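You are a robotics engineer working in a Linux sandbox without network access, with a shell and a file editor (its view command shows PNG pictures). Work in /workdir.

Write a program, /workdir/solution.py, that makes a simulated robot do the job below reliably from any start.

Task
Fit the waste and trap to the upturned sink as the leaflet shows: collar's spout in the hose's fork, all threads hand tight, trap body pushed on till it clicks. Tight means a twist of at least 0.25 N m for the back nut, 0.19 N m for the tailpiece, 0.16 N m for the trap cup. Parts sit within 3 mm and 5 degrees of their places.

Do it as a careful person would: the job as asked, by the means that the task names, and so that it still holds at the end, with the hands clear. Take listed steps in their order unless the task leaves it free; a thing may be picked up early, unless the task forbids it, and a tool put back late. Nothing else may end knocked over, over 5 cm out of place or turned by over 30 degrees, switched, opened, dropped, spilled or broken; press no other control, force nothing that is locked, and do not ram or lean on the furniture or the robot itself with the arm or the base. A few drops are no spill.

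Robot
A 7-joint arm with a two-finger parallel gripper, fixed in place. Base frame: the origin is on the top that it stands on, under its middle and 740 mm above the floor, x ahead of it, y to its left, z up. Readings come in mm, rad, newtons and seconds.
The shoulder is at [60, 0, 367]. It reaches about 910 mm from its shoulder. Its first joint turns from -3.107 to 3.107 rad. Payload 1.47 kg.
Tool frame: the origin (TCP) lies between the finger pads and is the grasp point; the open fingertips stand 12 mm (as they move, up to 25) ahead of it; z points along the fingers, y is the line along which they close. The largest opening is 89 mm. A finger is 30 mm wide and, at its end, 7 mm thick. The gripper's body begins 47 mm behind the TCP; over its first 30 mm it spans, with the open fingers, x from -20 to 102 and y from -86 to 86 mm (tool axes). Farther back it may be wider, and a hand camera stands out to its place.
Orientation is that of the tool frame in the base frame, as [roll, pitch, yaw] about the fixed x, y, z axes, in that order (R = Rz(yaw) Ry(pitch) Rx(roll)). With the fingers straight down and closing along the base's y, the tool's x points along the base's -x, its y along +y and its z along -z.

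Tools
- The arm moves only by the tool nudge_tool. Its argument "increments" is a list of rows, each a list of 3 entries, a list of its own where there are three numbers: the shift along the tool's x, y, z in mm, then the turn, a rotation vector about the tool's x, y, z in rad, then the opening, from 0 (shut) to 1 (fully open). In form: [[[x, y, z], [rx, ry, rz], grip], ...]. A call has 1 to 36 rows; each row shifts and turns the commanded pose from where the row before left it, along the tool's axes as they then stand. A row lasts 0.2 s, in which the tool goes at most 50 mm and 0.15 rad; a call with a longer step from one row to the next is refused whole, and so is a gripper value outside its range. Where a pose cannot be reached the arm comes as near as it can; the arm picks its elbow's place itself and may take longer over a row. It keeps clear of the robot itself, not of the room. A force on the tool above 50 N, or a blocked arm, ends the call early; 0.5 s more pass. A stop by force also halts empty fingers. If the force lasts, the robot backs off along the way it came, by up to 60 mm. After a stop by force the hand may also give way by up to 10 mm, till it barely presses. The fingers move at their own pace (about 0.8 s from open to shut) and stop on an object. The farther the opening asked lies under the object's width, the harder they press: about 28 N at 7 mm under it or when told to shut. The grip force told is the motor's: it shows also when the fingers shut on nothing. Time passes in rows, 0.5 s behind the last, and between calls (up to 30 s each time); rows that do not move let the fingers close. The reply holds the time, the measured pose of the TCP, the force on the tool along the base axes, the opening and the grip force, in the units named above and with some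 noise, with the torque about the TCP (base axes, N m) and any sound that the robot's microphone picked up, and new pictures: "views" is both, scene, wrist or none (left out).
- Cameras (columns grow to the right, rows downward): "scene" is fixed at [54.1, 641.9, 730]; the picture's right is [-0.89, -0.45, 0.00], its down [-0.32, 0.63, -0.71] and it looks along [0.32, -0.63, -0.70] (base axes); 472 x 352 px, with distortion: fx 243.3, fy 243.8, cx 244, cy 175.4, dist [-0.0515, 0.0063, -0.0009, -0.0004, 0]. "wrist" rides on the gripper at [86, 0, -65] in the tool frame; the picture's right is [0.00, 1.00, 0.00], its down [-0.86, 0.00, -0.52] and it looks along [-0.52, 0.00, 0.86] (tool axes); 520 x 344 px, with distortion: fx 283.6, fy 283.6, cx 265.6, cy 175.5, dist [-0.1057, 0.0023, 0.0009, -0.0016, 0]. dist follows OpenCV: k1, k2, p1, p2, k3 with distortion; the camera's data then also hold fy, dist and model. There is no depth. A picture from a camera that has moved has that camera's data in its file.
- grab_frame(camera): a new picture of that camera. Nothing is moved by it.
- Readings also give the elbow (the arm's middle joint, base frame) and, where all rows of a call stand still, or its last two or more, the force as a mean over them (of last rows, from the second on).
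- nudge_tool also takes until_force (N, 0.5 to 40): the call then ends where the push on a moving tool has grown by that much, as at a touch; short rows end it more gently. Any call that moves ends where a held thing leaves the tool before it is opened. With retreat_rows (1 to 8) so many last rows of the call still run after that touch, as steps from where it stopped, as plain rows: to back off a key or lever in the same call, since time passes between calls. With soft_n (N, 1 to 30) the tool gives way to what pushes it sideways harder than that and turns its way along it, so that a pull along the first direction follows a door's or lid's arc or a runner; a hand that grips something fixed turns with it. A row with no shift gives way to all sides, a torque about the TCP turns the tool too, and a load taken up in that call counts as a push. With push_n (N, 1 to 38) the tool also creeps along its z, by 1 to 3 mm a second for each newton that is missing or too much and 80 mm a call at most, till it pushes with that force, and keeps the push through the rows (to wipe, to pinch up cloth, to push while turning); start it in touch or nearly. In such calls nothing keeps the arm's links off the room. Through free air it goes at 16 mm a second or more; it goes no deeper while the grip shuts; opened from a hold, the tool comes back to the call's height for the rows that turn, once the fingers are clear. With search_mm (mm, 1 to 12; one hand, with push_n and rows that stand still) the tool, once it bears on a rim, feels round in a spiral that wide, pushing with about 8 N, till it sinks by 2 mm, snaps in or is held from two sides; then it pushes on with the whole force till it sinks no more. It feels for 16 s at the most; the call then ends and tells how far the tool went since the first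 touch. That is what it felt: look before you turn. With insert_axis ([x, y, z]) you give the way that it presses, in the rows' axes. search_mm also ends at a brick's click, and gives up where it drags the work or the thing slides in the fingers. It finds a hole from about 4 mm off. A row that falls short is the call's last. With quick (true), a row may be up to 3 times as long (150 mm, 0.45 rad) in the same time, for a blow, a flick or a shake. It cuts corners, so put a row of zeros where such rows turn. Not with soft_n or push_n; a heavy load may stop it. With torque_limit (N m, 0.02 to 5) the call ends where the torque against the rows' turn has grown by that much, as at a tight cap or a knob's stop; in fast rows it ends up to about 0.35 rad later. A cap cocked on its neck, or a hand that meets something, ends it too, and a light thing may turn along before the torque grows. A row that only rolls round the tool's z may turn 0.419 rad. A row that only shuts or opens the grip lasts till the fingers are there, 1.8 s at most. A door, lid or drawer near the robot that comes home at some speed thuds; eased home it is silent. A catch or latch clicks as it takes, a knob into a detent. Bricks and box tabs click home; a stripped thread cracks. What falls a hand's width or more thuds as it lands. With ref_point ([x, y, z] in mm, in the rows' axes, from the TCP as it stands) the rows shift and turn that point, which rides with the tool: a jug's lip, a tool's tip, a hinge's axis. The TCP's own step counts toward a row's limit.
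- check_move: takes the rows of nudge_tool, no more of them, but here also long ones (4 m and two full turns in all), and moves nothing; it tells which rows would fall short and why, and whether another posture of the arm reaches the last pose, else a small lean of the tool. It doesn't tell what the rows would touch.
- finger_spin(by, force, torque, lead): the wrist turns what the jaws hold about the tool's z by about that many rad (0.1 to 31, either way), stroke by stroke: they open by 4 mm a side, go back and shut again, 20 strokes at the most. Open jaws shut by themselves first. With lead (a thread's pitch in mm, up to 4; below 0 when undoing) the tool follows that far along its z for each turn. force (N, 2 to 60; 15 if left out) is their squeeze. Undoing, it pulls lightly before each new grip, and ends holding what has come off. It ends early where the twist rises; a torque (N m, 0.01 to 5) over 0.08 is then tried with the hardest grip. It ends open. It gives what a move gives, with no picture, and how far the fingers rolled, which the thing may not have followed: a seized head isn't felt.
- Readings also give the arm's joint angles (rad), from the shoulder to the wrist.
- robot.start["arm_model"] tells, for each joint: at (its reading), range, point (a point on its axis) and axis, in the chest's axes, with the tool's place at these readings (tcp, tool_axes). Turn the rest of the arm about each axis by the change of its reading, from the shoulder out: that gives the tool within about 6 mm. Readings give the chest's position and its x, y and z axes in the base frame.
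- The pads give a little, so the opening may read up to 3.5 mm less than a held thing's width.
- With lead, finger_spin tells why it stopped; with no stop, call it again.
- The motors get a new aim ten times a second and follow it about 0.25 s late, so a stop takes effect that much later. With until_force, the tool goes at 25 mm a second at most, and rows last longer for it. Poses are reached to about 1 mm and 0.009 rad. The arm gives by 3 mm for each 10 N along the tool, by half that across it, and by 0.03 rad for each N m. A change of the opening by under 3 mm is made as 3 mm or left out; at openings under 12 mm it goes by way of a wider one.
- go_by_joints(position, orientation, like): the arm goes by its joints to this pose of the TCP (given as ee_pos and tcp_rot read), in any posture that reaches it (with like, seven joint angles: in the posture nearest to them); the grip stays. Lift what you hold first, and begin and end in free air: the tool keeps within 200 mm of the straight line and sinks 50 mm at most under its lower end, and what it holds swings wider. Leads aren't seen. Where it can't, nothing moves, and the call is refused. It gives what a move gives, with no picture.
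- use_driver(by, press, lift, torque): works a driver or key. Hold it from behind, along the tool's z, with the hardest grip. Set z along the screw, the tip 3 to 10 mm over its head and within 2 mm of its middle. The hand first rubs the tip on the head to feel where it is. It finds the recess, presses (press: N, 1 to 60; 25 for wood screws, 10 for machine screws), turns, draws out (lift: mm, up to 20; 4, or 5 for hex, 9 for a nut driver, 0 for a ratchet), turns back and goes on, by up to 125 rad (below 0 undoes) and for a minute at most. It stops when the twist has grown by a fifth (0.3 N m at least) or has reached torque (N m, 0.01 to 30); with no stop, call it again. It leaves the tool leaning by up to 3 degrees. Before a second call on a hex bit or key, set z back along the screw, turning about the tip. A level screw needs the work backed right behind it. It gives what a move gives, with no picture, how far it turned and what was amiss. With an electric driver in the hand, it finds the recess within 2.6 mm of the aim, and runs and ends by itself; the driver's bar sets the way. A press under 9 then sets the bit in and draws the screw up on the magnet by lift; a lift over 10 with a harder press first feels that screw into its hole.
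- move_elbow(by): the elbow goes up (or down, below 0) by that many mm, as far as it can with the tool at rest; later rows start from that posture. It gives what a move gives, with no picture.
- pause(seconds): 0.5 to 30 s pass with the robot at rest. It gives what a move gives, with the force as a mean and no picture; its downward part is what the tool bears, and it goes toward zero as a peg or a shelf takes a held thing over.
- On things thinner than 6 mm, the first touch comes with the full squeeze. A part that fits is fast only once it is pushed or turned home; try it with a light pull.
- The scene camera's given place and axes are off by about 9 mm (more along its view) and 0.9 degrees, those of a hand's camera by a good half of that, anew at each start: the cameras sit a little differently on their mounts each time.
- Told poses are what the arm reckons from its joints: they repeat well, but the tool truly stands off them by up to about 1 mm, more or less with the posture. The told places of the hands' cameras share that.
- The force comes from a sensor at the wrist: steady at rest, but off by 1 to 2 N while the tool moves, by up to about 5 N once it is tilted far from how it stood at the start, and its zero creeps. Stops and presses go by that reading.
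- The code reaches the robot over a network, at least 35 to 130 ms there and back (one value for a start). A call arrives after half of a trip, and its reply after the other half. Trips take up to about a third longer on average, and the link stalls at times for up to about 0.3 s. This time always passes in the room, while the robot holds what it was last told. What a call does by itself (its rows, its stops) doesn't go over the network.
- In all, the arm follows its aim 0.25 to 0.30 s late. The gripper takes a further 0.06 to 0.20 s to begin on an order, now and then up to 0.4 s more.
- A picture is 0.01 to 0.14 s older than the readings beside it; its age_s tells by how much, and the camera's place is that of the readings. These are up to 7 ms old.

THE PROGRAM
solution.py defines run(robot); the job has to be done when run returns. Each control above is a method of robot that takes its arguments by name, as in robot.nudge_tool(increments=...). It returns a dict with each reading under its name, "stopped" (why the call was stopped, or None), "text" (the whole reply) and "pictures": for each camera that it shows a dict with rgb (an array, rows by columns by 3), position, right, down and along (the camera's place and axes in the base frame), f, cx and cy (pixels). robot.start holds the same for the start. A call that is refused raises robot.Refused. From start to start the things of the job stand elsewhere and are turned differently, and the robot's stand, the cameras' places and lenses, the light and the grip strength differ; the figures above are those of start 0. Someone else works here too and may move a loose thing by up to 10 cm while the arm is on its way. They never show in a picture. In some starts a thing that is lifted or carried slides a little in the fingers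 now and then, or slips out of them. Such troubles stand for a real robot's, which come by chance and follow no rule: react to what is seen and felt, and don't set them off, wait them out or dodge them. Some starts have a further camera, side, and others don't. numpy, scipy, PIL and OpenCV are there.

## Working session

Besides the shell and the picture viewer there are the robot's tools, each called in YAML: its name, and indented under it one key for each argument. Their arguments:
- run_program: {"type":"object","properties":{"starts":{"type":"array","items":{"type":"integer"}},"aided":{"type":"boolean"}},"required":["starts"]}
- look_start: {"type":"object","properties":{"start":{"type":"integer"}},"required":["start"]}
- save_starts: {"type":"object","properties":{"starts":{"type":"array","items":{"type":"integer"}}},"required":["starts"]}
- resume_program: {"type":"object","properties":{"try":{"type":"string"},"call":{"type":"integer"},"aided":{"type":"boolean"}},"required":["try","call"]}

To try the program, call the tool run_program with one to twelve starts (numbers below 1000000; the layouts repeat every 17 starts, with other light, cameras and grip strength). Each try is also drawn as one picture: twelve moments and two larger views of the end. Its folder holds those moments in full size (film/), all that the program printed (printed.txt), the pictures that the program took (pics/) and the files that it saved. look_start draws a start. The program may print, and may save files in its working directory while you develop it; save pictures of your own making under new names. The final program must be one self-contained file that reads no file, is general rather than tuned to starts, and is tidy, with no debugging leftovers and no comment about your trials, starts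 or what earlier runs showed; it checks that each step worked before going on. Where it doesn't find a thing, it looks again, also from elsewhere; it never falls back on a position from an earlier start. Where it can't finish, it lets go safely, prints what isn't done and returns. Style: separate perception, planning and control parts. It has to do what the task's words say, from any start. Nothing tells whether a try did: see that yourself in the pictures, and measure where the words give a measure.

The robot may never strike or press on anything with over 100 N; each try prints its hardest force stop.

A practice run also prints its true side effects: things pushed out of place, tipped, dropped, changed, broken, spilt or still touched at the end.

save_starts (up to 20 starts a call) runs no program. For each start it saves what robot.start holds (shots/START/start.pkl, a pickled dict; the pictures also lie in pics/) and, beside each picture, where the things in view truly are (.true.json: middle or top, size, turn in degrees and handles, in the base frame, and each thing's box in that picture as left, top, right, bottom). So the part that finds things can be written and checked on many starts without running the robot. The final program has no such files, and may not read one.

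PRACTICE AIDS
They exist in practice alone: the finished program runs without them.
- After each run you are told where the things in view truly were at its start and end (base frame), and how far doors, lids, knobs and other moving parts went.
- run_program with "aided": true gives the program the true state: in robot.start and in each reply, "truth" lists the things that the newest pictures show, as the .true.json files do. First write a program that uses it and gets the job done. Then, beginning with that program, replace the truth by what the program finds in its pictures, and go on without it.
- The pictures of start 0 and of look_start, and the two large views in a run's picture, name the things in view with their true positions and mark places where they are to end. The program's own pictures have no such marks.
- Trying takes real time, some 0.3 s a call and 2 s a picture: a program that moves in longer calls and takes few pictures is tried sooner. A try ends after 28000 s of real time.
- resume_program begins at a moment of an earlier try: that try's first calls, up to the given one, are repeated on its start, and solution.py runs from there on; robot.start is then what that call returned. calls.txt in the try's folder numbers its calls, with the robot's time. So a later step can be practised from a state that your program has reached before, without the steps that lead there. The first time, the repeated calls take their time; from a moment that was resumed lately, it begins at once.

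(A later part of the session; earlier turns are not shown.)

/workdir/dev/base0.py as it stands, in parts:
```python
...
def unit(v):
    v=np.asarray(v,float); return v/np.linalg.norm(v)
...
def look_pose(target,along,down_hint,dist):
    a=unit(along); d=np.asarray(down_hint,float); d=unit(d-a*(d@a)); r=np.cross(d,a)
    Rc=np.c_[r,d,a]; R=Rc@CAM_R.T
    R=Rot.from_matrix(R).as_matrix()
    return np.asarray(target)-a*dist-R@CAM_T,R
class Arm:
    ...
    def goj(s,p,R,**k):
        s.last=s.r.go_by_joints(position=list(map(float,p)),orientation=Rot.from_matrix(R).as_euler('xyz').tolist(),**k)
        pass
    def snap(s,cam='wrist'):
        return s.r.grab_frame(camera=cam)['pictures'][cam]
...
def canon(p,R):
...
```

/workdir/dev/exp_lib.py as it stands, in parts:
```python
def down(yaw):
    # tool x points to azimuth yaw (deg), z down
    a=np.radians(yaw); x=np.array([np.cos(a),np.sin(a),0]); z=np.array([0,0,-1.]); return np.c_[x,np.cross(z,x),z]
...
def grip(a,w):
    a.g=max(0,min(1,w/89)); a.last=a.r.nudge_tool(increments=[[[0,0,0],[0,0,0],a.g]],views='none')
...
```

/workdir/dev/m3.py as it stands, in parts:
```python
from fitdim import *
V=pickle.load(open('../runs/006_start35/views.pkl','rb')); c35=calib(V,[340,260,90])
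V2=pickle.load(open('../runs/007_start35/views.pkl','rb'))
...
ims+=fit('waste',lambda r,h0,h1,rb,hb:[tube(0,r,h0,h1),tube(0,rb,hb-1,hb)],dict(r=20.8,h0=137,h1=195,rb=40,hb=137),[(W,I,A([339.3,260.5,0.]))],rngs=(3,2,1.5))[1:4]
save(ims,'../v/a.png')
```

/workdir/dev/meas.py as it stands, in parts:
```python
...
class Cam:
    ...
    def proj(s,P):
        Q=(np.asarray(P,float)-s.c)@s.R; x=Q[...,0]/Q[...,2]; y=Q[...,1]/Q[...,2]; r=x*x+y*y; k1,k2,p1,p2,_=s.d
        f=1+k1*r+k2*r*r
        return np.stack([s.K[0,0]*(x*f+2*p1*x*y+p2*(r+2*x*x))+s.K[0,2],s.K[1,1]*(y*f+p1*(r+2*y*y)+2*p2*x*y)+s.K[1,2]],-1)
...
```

resume_program:
  try: "015_start35"
  call: 156
  aided: true

```text
start 35: the program ran to its end; ended at 572 s after 120 calls; force stops 0; side effects: sk cup is still touched; picture: runs/018_start35/film.png
truly, at the start (base frame, mm): waste seal middle [344.0, -81.0, 27.0], turned 93.0 degrees; overflow collar middle [500.0, -169.0, 29.0], turned -116.0 degrees; fibre washer middle [451.0, -43.0, 28.0], turned 93.0 degrees; dip tube middle [468.0, 564.0, 54.0], turned 96.0 degrees; back nut middle [263.0, -51.0, 25.0], turned 8.0 degrees; tailpiece middle [389.0, -215.0, 33.0], turned 1.0 degrees; trap body middle [365.0, 595.0, 60.0], turned 90.0 degrees; trap cup middle [257.0, 633.0, 44.0], turned 97.0 degrees
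truly, at the end (base frame, mm): waste seal middle [340.0, 261.0, 142.0], turned -94.0 degrees; overflow collar middle [340.0, 274.0, 157.0], turned 91.0 degrees; fibre washer middle [340.0, 260.0, 170.0], turned 2.0 degrees; back nut middle [340.0, 260.0, 179.0], turned 175.0 degrees; tailpiece middle [340.0, 260.0, 221.0], turned -175.0 degrees; trap body middle [345.0, 294.0, 276.0], turned 82.0 degrees; trap cup middle [340.0, 260.0, 317.0], turned 1.0 degrees
t0 0.013 [116.0, 91.0, -165.0] -2.327
8 T 0.010 [107.0, 91.0, -165.0] []
16 T 0.040 [100.0, 91.0, -165.0] []
24 T 0.027 [91.0, 91.0, -165.0] []
32 T 0.017 [83.0, 91.0, -165.0] []
40 T 0.030 [76.0, 91.0, -165.0] []
48 T 0.033 [67.0, 91.0, -165.0] []
56 T 0.030 [59.0, 91.0, -165.0] []
64 T 0.033 [52.0, 91.0, -165.0] []
72 T 0.033 [44.0, 91.0, -166.0] []
80 T 0.047 [35.0, 91.0, -165.0] []
88 T 0.150 [28.0, 91.0, -166.0] []
96 T 0.250 [20.0, 91.0, -166.0] []
104 T 0.293 [13.0, 91.0, -166.0] []
112 T 0.340 [5.0, 85.0, -171.0] []
120 T 0.677 [1.0, 82.0, None] []
128 T 0.690 [1.0, 82.0, None] []
136 T 1.147 [1.0, 82.0, None] []
144 T 0.893 [1.0, 82.0, None] []
152 T 0.760 [1.0, 82.0, None] []
160 T 0.483 [1.0, 82.0, None] []
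168 T 1.047 [1.0, 82.0, None] []
176 T 0.743 [1.0, 82.0, None] []
```

```bash
cd /workdir
cd dev; cat > m4.py <<'E'
from fitdim import *
V=pickle.load(open('../runs/006_start35/views.pkl','rb')); c35=np.array([1.79,2.63,4.92,0.98,0.81,3.12])
def ortho(c,z,u0,u1,v0,v1,s,step=50):
    U,W=np.meshgrid(np.arange(u0,u1,1/s),np.arange(v1,v0,-1/s)); P=np.stack([339.3-W,260.5+U,U*0+z],-1)
    q=c.proj(P).astype(np.float32); im=cv2.remap(c.pic['rgb'][...,::-1].copy(),q[...,0],q[...,1],cv2.INTER_CUBIC)
    for u in range(-600,600,step):
        for v in range(-400,400,step): cv2.drawMarker(im,(int((u-u0)*s),int((v1-v)*s)),(0,255,0),0,5)
        cv2.putText(im,str(u),(int((u-u0)*s),12),0,.4,(0,255,255))
    for v in range(-400,400,step): cv2.putText(im,str(v),(0,int((v1-v)*s)),0,.4,(0,255,255))
    return im
C=[Cam(v['pic'],c35) for v in V]
a=np.hstack([ortho(C[0],133,-220,220,-200,200,1.5),ortho(C[3],26,-480,-140,-200,200,1.5),ortho(C[1],18,140,480,-200,200,1.5)])
cv2.imwrite('../v/a.png',a)
E
python3 m4.py
```

```text
(no output)
```

View /workdir/v/a.png

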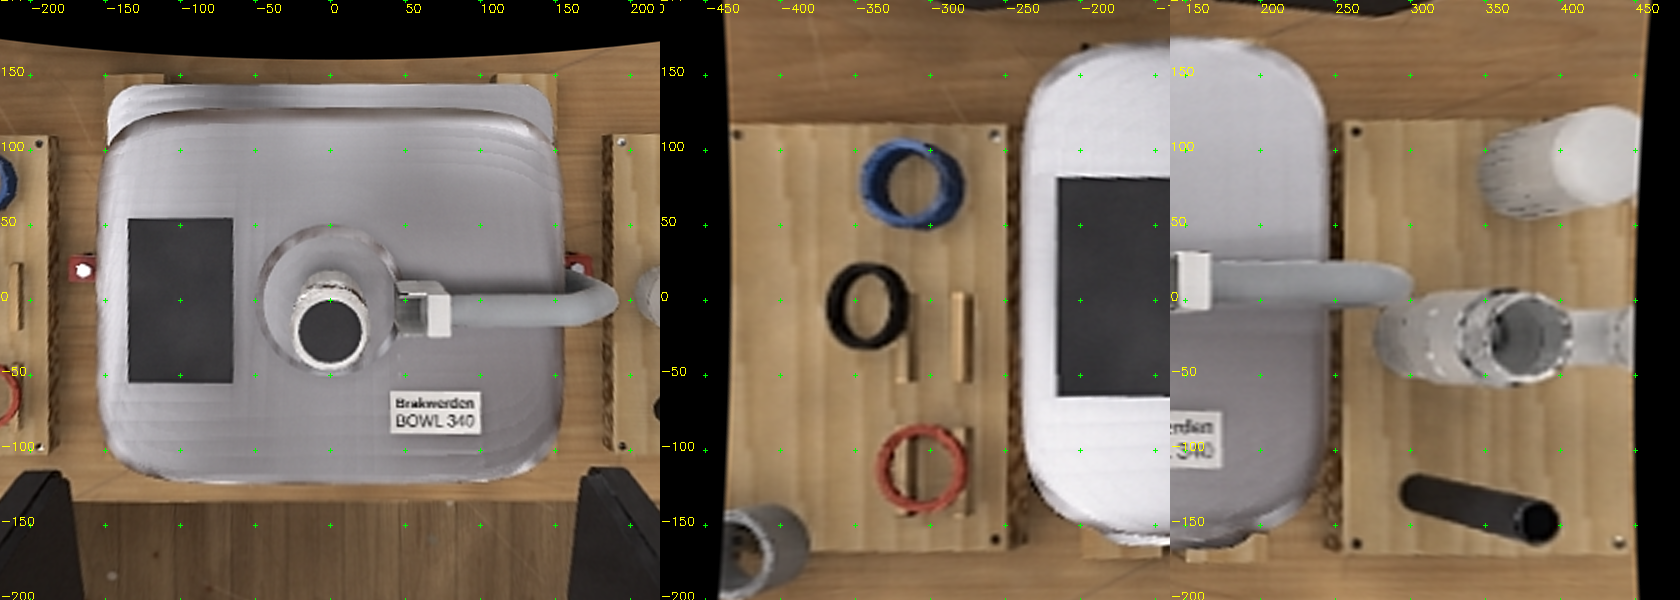

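```bash
cd /workdir; python3 -c "
import cv2
im=cv2.imread('runs/015_start35/film.png'); print(im.shape); cv2.imwrite('v/a.png',cv2.resize(im,None,fx=.8,fy=.8,interpolation=cv2.INTER_AREA))"; ls runs/015_start35/film; python3 - <<'E'
import pickle,numpy as np
for s in range(17):
    print(s,[pickle.load(open(f'/workdir/shots/{k}/start.pkl','rb'))['pictures']['scene']['position'].round().tolist() for k in range(s,80,17) if __import__('os').path.exists(f'/workdir/shots/{k}')])
E
```

```text
(1000, 1280, 3)
00_221s.png
01_233s.png
02_292s.png
03_329s.png
04_348s.png
05_368s.png
06_368s.png
07_389s.png
08_410s.png
09_472s.png
10_510s.png
11_512s.png
0 [[54.0, 642.0, 730.0]]
1 [[397.0, 643.0, 729.0], [56.0, 646.0, 728.0], [397.0, 644.0, 728.0], [58.0, 646.0, 729.0], [402.0, 644.0, 728.0]]
2 [[398.0, 493.0, 729.0]]
3 [[225.0, 494.0, 729.0]]
4 [[56.0, -497.0, 728.0]]
5 [[54.0, 643.0, 729.0]]
6 [[58.0, 645.0, 731.0]]
7 [[56.0, 497.0, 728.0], [55.0, 495.0, 728.0], [51.0, 643.0, 728.0], [51.0, 642.0, 729.0]]
8 [[58.0, 500.0, 729.0]]
9 [[404.0, 492.0, 731.0], [405.0, 491.0, 732.0], [404.0, 493.0, 729.0], [400.0, 490.0, 731.0], [401.0, 490.0, 731.0]]
10 [[227.0, -644.0, 730.0]]
11 [[396.0, -496.0, 728.0], [402.0, 490.0, 572.0], [403.0, 490.0, 572.0]]
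12 [[221.0, -493.0, 728.0]]
13 [[400.0, 643.0, 729.0]]
14 [[56.0, 644.0, 568.0]]
15 [[397.0, 495.0, 728.0]]
16 [[59.0, 648.0, 731.0]]
```

View /workdir/v/a.png

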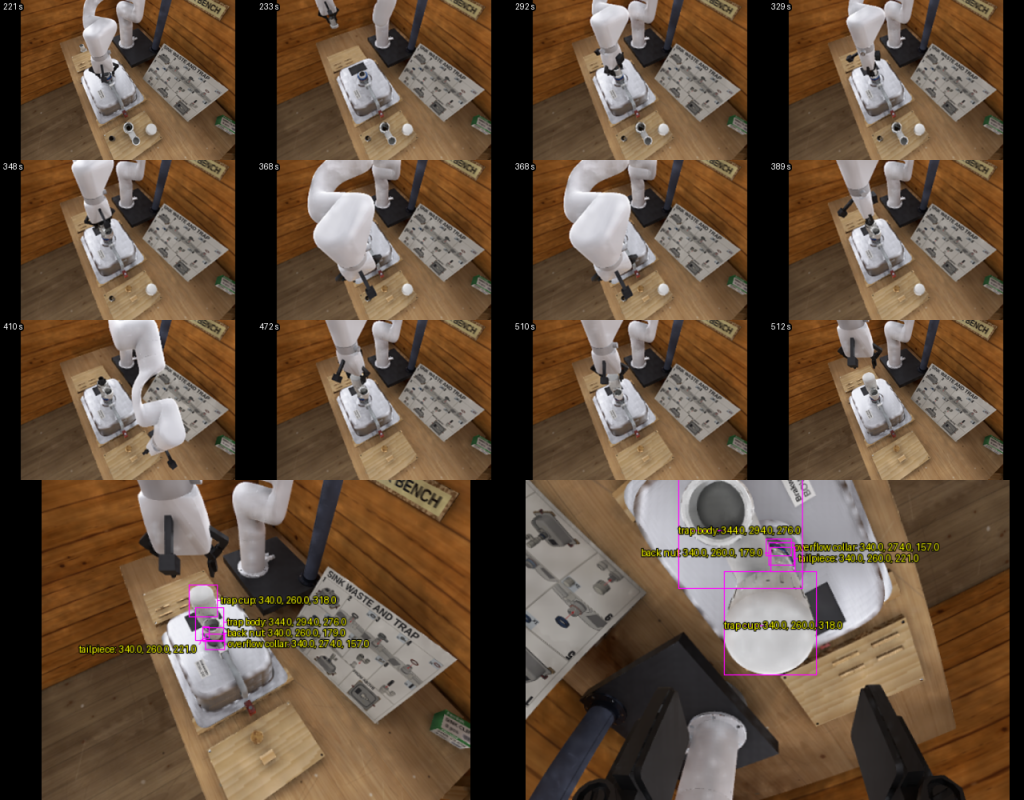

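```bash
cd /workdir; cat dev/base0.py dev/exp_lib.py > solution.py; cat >> solution.py <<'E'
def run(robot):
    a=Arm(robot); out=[]
    S=robot.start['pictures']['scene']; C=S['position']
    def shot(cam): out.append(dict(pic=a.snap(cam),p=a.p,R=a.R,w=a.last['width'],q=a.last['joint angles'],cam=cam))
    for eye,t in (([560,-50,480],[200,400,650]),([500,-150,420],[0,250,700]),([620,120,420],C)):
        al=unit(np.array(t)-eye); p,R=look_pose(eye,al,[0,0,1],0)
        q=canon(p,R); a.goj(p,R,like=q.tolist()); shot('wrist')
    c=C+S['along']*330; c[2]=290
    for yaw,w in ((0,89),(90,89),(90,20),(160,58)):
        p=np.array([430,230,290.]); R=down(yaw); a.goj(p,R,like=canon(p,R).tolist()); grip(a,w); shot('scene'); shot('wrist')
    pickle.dump(out,open('views.pkl','wb'))
E
```

```text
(no output)
```

run_program:
  starts: [28]
  aided: true

```text
start 28: the program ran to its end; ended at 21 s after 22 calls; force stops 0; side effects: none; picture: runs/019_start28/film.png
truly, at the start (base frame, mm): waste seal middle [301.0, -216.0, 30.0], turned 45.0 degrees; overflow collar middle [216.0, -292.0, 29.0], turned 88.0 degrees; fibre washer middle [352.0, -287.0, 28.0], turned 45.0 degrees; dip tube middle [774.0, 157.0, 54.0], turned -147.0 degrees; back nut middle [290.0, -105.0, 25.0], turned -28.0 degrees; tailpiece middle [454.0, -310.0, 41.0], turned 127.0 degrees; trap body middle [749.0, 234.0, 60.0], turned 45.0 degrees; trap cup middle [610.0, 229.0, 44.0], turned -105.0 degrees
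truly, at the end (base frame, mm): waste seal middle [301.0, -216.0, 30.0], turned 45.0 degrees; overflow collar middle [216.0, -292.0, 29.0], turned 88.0 degrees; dip tube middle [774.0, 157.0, 54.0], turned -147.0 degrees; back nut middle [290.0, -105.0, 25.0], turned -28.0 degrees; trap body middle [749.0, 234.0, 60.0], turned 45.0 degrees; trap cup middle [610.0, 229.0, 44.0], turned -105.0 degrees; leaflet middle [506.0, 465.0, 133.0], turned 46.0 degrees
```

```bash
cd /workdir; python3 - <<'E'
import pickle,cv2,numpy as np,glob
V=pickle.load(open(glob.glob('runs/*start28/views.pkl')[-1],'rb'))
a=np.hstack([v['pic']['rgb'][::-1,::-1,::-1] for v in V[:3]])
b=np.hstack([v['pic']['rgb'][...,::-1] for v in V if v['cam']=='scene'])
b=cv2.resize(b,(a.shape[1],int(b.shape[0]*a.shape[1]/b.shape[1])))
cv2.imwrite('v/a.png',np.vstack([a,b]))
E
```

```text
(no output)
```

View /workdir/v/a.png

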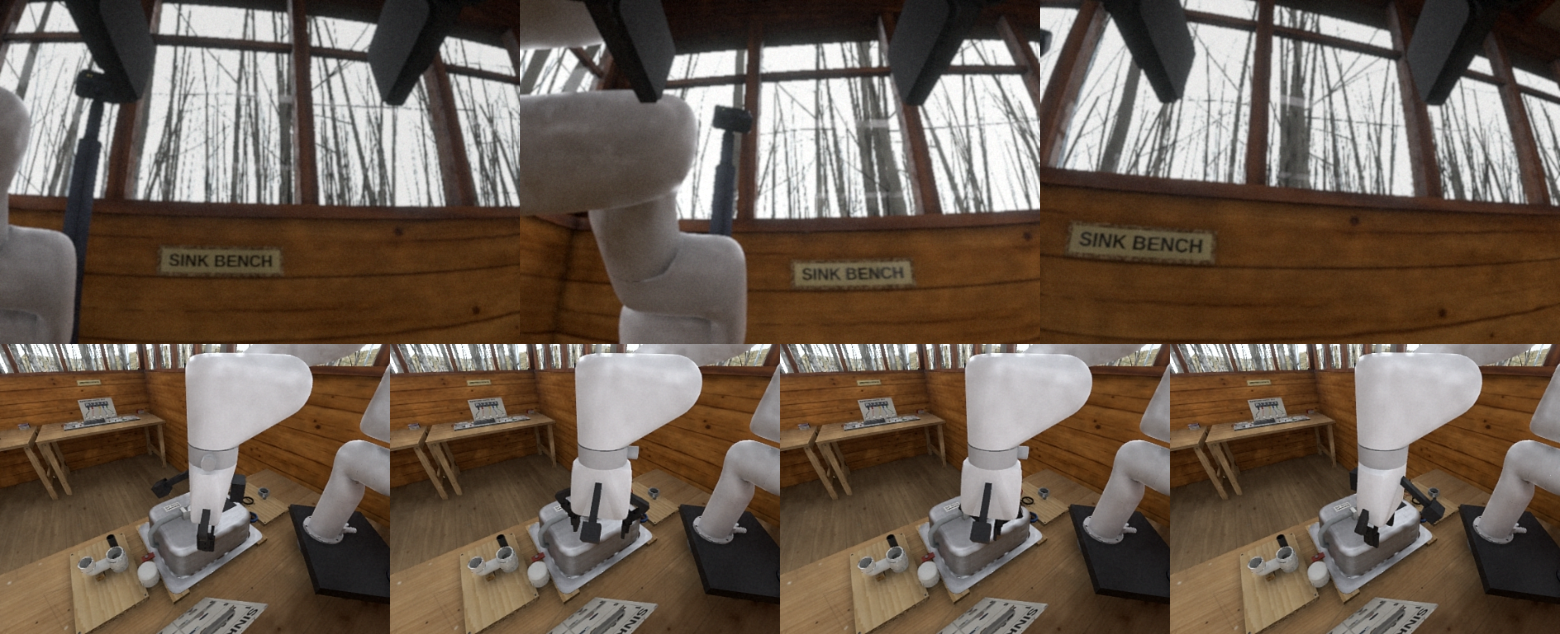

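```bash
cd /workdir && ls && ls dev runs shots
```

```text
dev
pics
runs
shots
solution.py
start0
up.py
v
dev:
base0.py
corr35.npy
exp_lib.py
fitdim.py
m1.py
m2.py
m3.py
m4.py
meas.py
pics.py
sheet.py

runs:
002_start0
003_start12
005_start35
006_start35
007_start13
007_start35
008_start35
009_start35
010_start35
011_start35
012_start35
013_start35
014_start35
015_start35
016_start35
017_start35
018_start35
019_start28

shots:
0
1
10
11
12
13
14
15
16
18
2
24
26
28
3
35
4
41
43
45
5
52
58
6
60
69
7
77
8
9
```

```bash
cd /workdir && cat dev/base0.py dev/exp_lib.py dev/meas.py
```

```text
import numpy as np, cv2, pickle
from scipy.spatial.transform import Rotation as Rot
def unit(v):
    v=np.asarray(v,float); return v/np.linalg.norm(v)
CAM_T=np.array([86,0,-65.]); 
CAM_R=np.array([[0,1,0],[-0.8566,0,-0.516],[-0.516,0,0.8566]]).T
def look_pose(target,along,down_hint,dist):
    a=unit(along); d=np.asarray(down_hint,float); d=unit(d-a*(d@a)); r=np.cross(d,a)
    Rc=np.c_[r,d,a]; R=Rc@CAM_R.T
    R=Rot.from_matrix(R).as_matrix()
    return np.asarray(target)-a*dist-R@CAM_T,R
class Arm:
    def __init__(s,robot):
        s.r=robot; s.last=robot.start; s.g=1.0; s.n=0
    @property
    def p(s): return np.array(s.last['ee_pos'],float)
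    @property
    def R(s): return Rot.from_euler('xyz',s.last['tcp_rot']).as_matrix()
    def rows(s,p0,R0,p,R,step=45,turn=0.14):
        w=Rot.from_matrix(R0.T@R).as_rotvec()
        n=int(max(1,np.ceil(np.linalg.norm(p-p0)/step),np.ceil(np.linalg.norm(w)/turn)))
        out=[]
        for i in range(n):
            Ri=R0@Rot.from_rotvec(w*i/n).as_matrix()
            out.append([(Ri.T@(p-p0)/n).tolist(),(w/n).tolist(),s.g])
        return out
    def move(s,p,R=None,views='none',**k):
        R=s.R if R is None else R
        rows=s.rows(s.p,s.R,np.asarray(p,float),R)
        while rows:
            s.last=s.r.nudge_tool(increments=rows[:36],views=views if len(rows)<=36 else 'none',**k); rows=rows[36:]
        pass
        return s.last
    def goj(s,p,R,**k):
        s.last=s.r.go_by_joints(position=list(map(float,p)),orientation=Rot.from_matrix(R).as_euler('xyz').tolist(),**k)
        pass
    def snap(s,cam='wrist'):
        return s.r.grab_frame(camera=cam)['pictures'][cam]
JP=np.array([[60,0,367],[60,0,367],[60,0,660],[112.5,0,660],[35,0,1002.6],[35,0,1002.6],[-41,0,1099.6]])
JA=np.array([[0,0,1],[0,1,0],[0,0,1],[0,1,0],[0,0,1],[0,1,0],[0,0,1.]])
LIM=np.array([[-3.05,3.05],[-2.02,2.05],[-3.05,3.05],[-0.05,3.15],[-3.05,3.05],[-1.65,3.1],[-3.05,3.05]])
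def fk(q):
    R=np.eye(3); t=np.zeros(3); P=[];A=[]
    for i in range(7):
        P.append(R@JP[i]+t); A.append(R@JA[i])
        Ri=cv2.Rodrigues(JA[i]*q[i])[0]
        t=t+R@(JP[i]-Ri@JP[i]); R=R@Ri
    return R@np.array([-41,0,1249.4])+t,R@np.diag([-1,-1,1.]),np.array(P),np.array(A)
def ik(p,R,q):
    q=np.array(q,float)
    for it in range(60):
        p1,R1,P,A=fk(q)
        e=np.r_[(p-p1)/300,cv2.Rodrigues(R@R1.T)[0].ravel()]
        if np.linalg.norm(e)<1e-3: return q
        J=np.vstack([np.cross(A,p1-P).T/300,A.T])
        dq=J.T@np.linalg.solve(J@J.T+1e-3*np.eye(6),e)
        q=np.clip(q+dq*min(1,0.4/np.abs(dq).max()),LIM[:,0]+.05,LIM[:,1]-.05)
    return None
def canon(p,R):
    best=None
    for j7 in (-2,0,2):
        q=ik(p,R,[np.arctan2(p[1],p[0]-60),0.2,0,1.6,0,1.3,j7])
        if q is not None:
            c=abs(q[2])+abs(q[4])*.5+abs(q[6])*.1
            if best is None or c<best[0]: best=(c,q)
    return None if best is None else best[1]
def down(yaw):
    # tool x points to azimuth yaw (deg), z down
    a=np.radians(yaw); x=np.array([np.cos(a),np.sin(a),0]); z=np.array([0,0,-1.]); return np.c_[x,np.cross(z,x),z]
def tip(w): return 12+np.sqrt(55**2-(35.465-(89-w)/2)**2)-42.04
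def st(a,tag,extra=True):
    L=a.last; t=L['text'].split('\n')
    keep=[l for l in t if not l.startswith(('clock','ee_pos','tcp_rot','ft_force','torque:','width','gripper_force','joint','elbow','chest'))]
    print(tag,np.round(a.p,1),'F',L['ft_force'],'T',L['torque'],'w',L['width'],L['gripper_force'],L['stopped'] or '','|'.join(keep))
def tr(a,name):
    r=a.r.grab_frame(camera='scene')
    for t in r['truth']:
        if t['name']==name: print('   truth',name,t['centre'],t['yaw'],t['tilt'])
def grip(a,w):
    a.g=max(0,min(1,w/89)); a.last=a.r.nudge_tool(increments=[[[0,0,0],[0,0,0],a.g]],views='none')
def over(a,xy,yaw,z=300,goj=True):
    p=np.r_[xy,z]; R=down(yaw)
    if a.p[2]<z-5: a.move(np.r_[a.p[:2],z])
    a.goj(p,R,like=canon(p,R).tolist())
def exact(a,p,R):
    a.move(p,R)
def lower(a,dz,f,step=3,**k):
    n=int(np.ceil(abs(dz)/step)); v=a.R.T@np.array([0,0,-dz/n])
    a.last=a.r.nudge_tool(increments=[[v.tolist(),[0,0,0],a.g]]*n,until_force=f,views='none',**k)
W=np.array([339.6,260.2])
def pick(a,name,c,yaw,w0,w1,zt,n=(0,0,1),wd=58):
    # c: point on the axis at fingertip level
    n=unit(n); over(a,c[:2],yaw); grip(a,w0)
    z=-n; y=unit(np.cross(z,down(yaw)[:,0])); R=np.c_[np.cross(y,z),y,z]
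    p=np.array(c)+n*(tip(wd)+zt)
    a.move(p+n*70,R); a.move(p,R); grip(a,w1); st(a,name+' grip'); a.move(p+[0,0,80],R); st(a,'lift'); a.snap(); tr(a,name)
def st(a,tag,extra=True):
    L=a.last; t=L['text'].split('\n')
    keep=[l for l in t if not l.startswith(('clock','ee_pos','tcp_rot','ft_force','torque:','width','gripper_force','joint','elbow','chest'))]
    s='|'.join(keep).replace('the force on the tool changed by as much as was asked; the commanded pose now lies on the row\'s line, as far along as the tool got','TOUCH')
    print(tag,np.round(a.p,1),'F',L['ft_force'],'T',L['torque'],'w',L['width'],L['gripper_force'],s)
def tr(a,name):
    for cam in ('wrist','scene'):
      for t in a.r.grab_frame(camera=cam)['truth']:
        if t['name']==name: print('   truth',name,t['centre'],t['yaw'],t['tilt']); return
def spin(a,name,tq,by=12,n=4,force=15):
    for i in range(n):
        a.last=a.r.finger_spin(by=by,force=force,torque=tq,lead=3); st(a,'spin'); tr(a,name); a.g=a.last['width']/89
        if 'stopped:' in a.last['text']: break
def pick2(a,name,p,yaw,w0,zover=250):
    over(a,p[:2],yaw,z=zover); grip(a,w0); R=down(yaw)
    a.move(np.array(p)+[0,0,60],R); a.move(p,R); grip(a,0); st(a,name+' grip'); a.move(np.array(p)+[0,0,90],R); st(a,'lift'); tr(a,name)
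def carry(a,xy,yaw,z):
    a.move(np.r_[a.p[:2]*0.9,z]); over(a,xy,yaw,z)
def curve(a,name,step,n):
    grip(a,0); out=[]
    def tz(k=3):
        v=[]
        for i in range(k):
            a.last=a.r.nudge_tool(increments=[[[0,0,0],[0,0,0],0]],views='none'); v.append(a.last['torque'][2])
        return np.mean(v)
    def yaw():
        T={t['name']:t['yaw'] for t in a.r.grab_frame(camera='scene')['truth']}
        return [T.get(k) for k in name]
    print('t0 %.3f'%tz(),yaw(),a.last['joint angles'][6])
    for i in range(n):
        a.last=a.r.nudge_tool(increments=[[[0,0,step/2*3/6.28],[0,0,step/2],0]]*2,views='none'); h=[l for l in a.last['text'].split('\n') if 'heard' in l]
        print('%.0f T %.3f'%(np.degrees(step*(i+1)),tz()),yaw(),h)
def wind(a,j7):
    d=j7-a.last['joint angles'][6]; n=int(np.ceil(abs(d)/.4))
    a.last=a.r.nudge_tool(increments=[[[0,0,0],[0,0,d/n],a.g]]*n,views='none')
import pickle,cv2,numpy as np
from scipy.spatial.transform import Rotation as Rot
from scipy.optimize import least_squares
from scipy.ndimage import map_coordinates
np.set_printoptions(precision=2,suppress=True,linewidth=160)
class Cam:
    def __init__(s,pic,corr=np.zeros(6)):
        s.pic=pic; s.R0=np.c_[pic['right'],pic['down'],pic['along']]; s.c0=np.array(pic['position']); s.set(corr)
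        s.K=np.array([[pic['f'],0,pic['cx']],[0,pic['fy'],pic['cy']],[0,0,1]]); s.d=np.array(pic['dist'])
        s.g=cv2.cvtColor(pic['rgb'],cv2.COLOR_RGB2GRAY).astype(np.float32)
    def set(s,c):
        s.R=s.R0@Rot.from_rotvec(c[3:]/300).as_matrix(); s.c=s.c0+s.R0@c[:3]
    def proj(s,P):
        Q=(np.asarray(P,float)-s.c)@s.R; x=Q[...,0]/Q[...,2]; y=Q[...,1]/Q[...,2]; r=x*x+y*y; k1,k2,p1,p2,_=s.d
        f=1+k1*r+k2*r*r
        return np.stack([s.K[0,0]*(x*f+2*p1*x*y+p2*(r+2*x*x))+s.K[0,2],s.K[1,1]*(y*f+p1*(r+2*y*y)+2*p2*x*y)+s.K[1,2]],-1)
    def ray(s,u):
        x=cv2.undistortPoints(np.array(u,float).reshape(-1,1,2),s.K,s.d)[:,0]
        return np.c_[x,np.ones(len(x))]@s.R.T
    def hit(s,u,z):
        d=s.ray(u); return s.c+d*((z-s.c[2])/d[:,2])[:,None]
def tri(cams,us):
    A=np.zeros((3,3));b=np.zeros(3)
    for c,u in zip(cams,us):
        d=c.ray(u)[0]; d/=np.linalg.norm(d); M=np.eye(3)-np.outer(d,d); A+=M;b+=M@c.c
    return np.linalg.solve(A,b)
```

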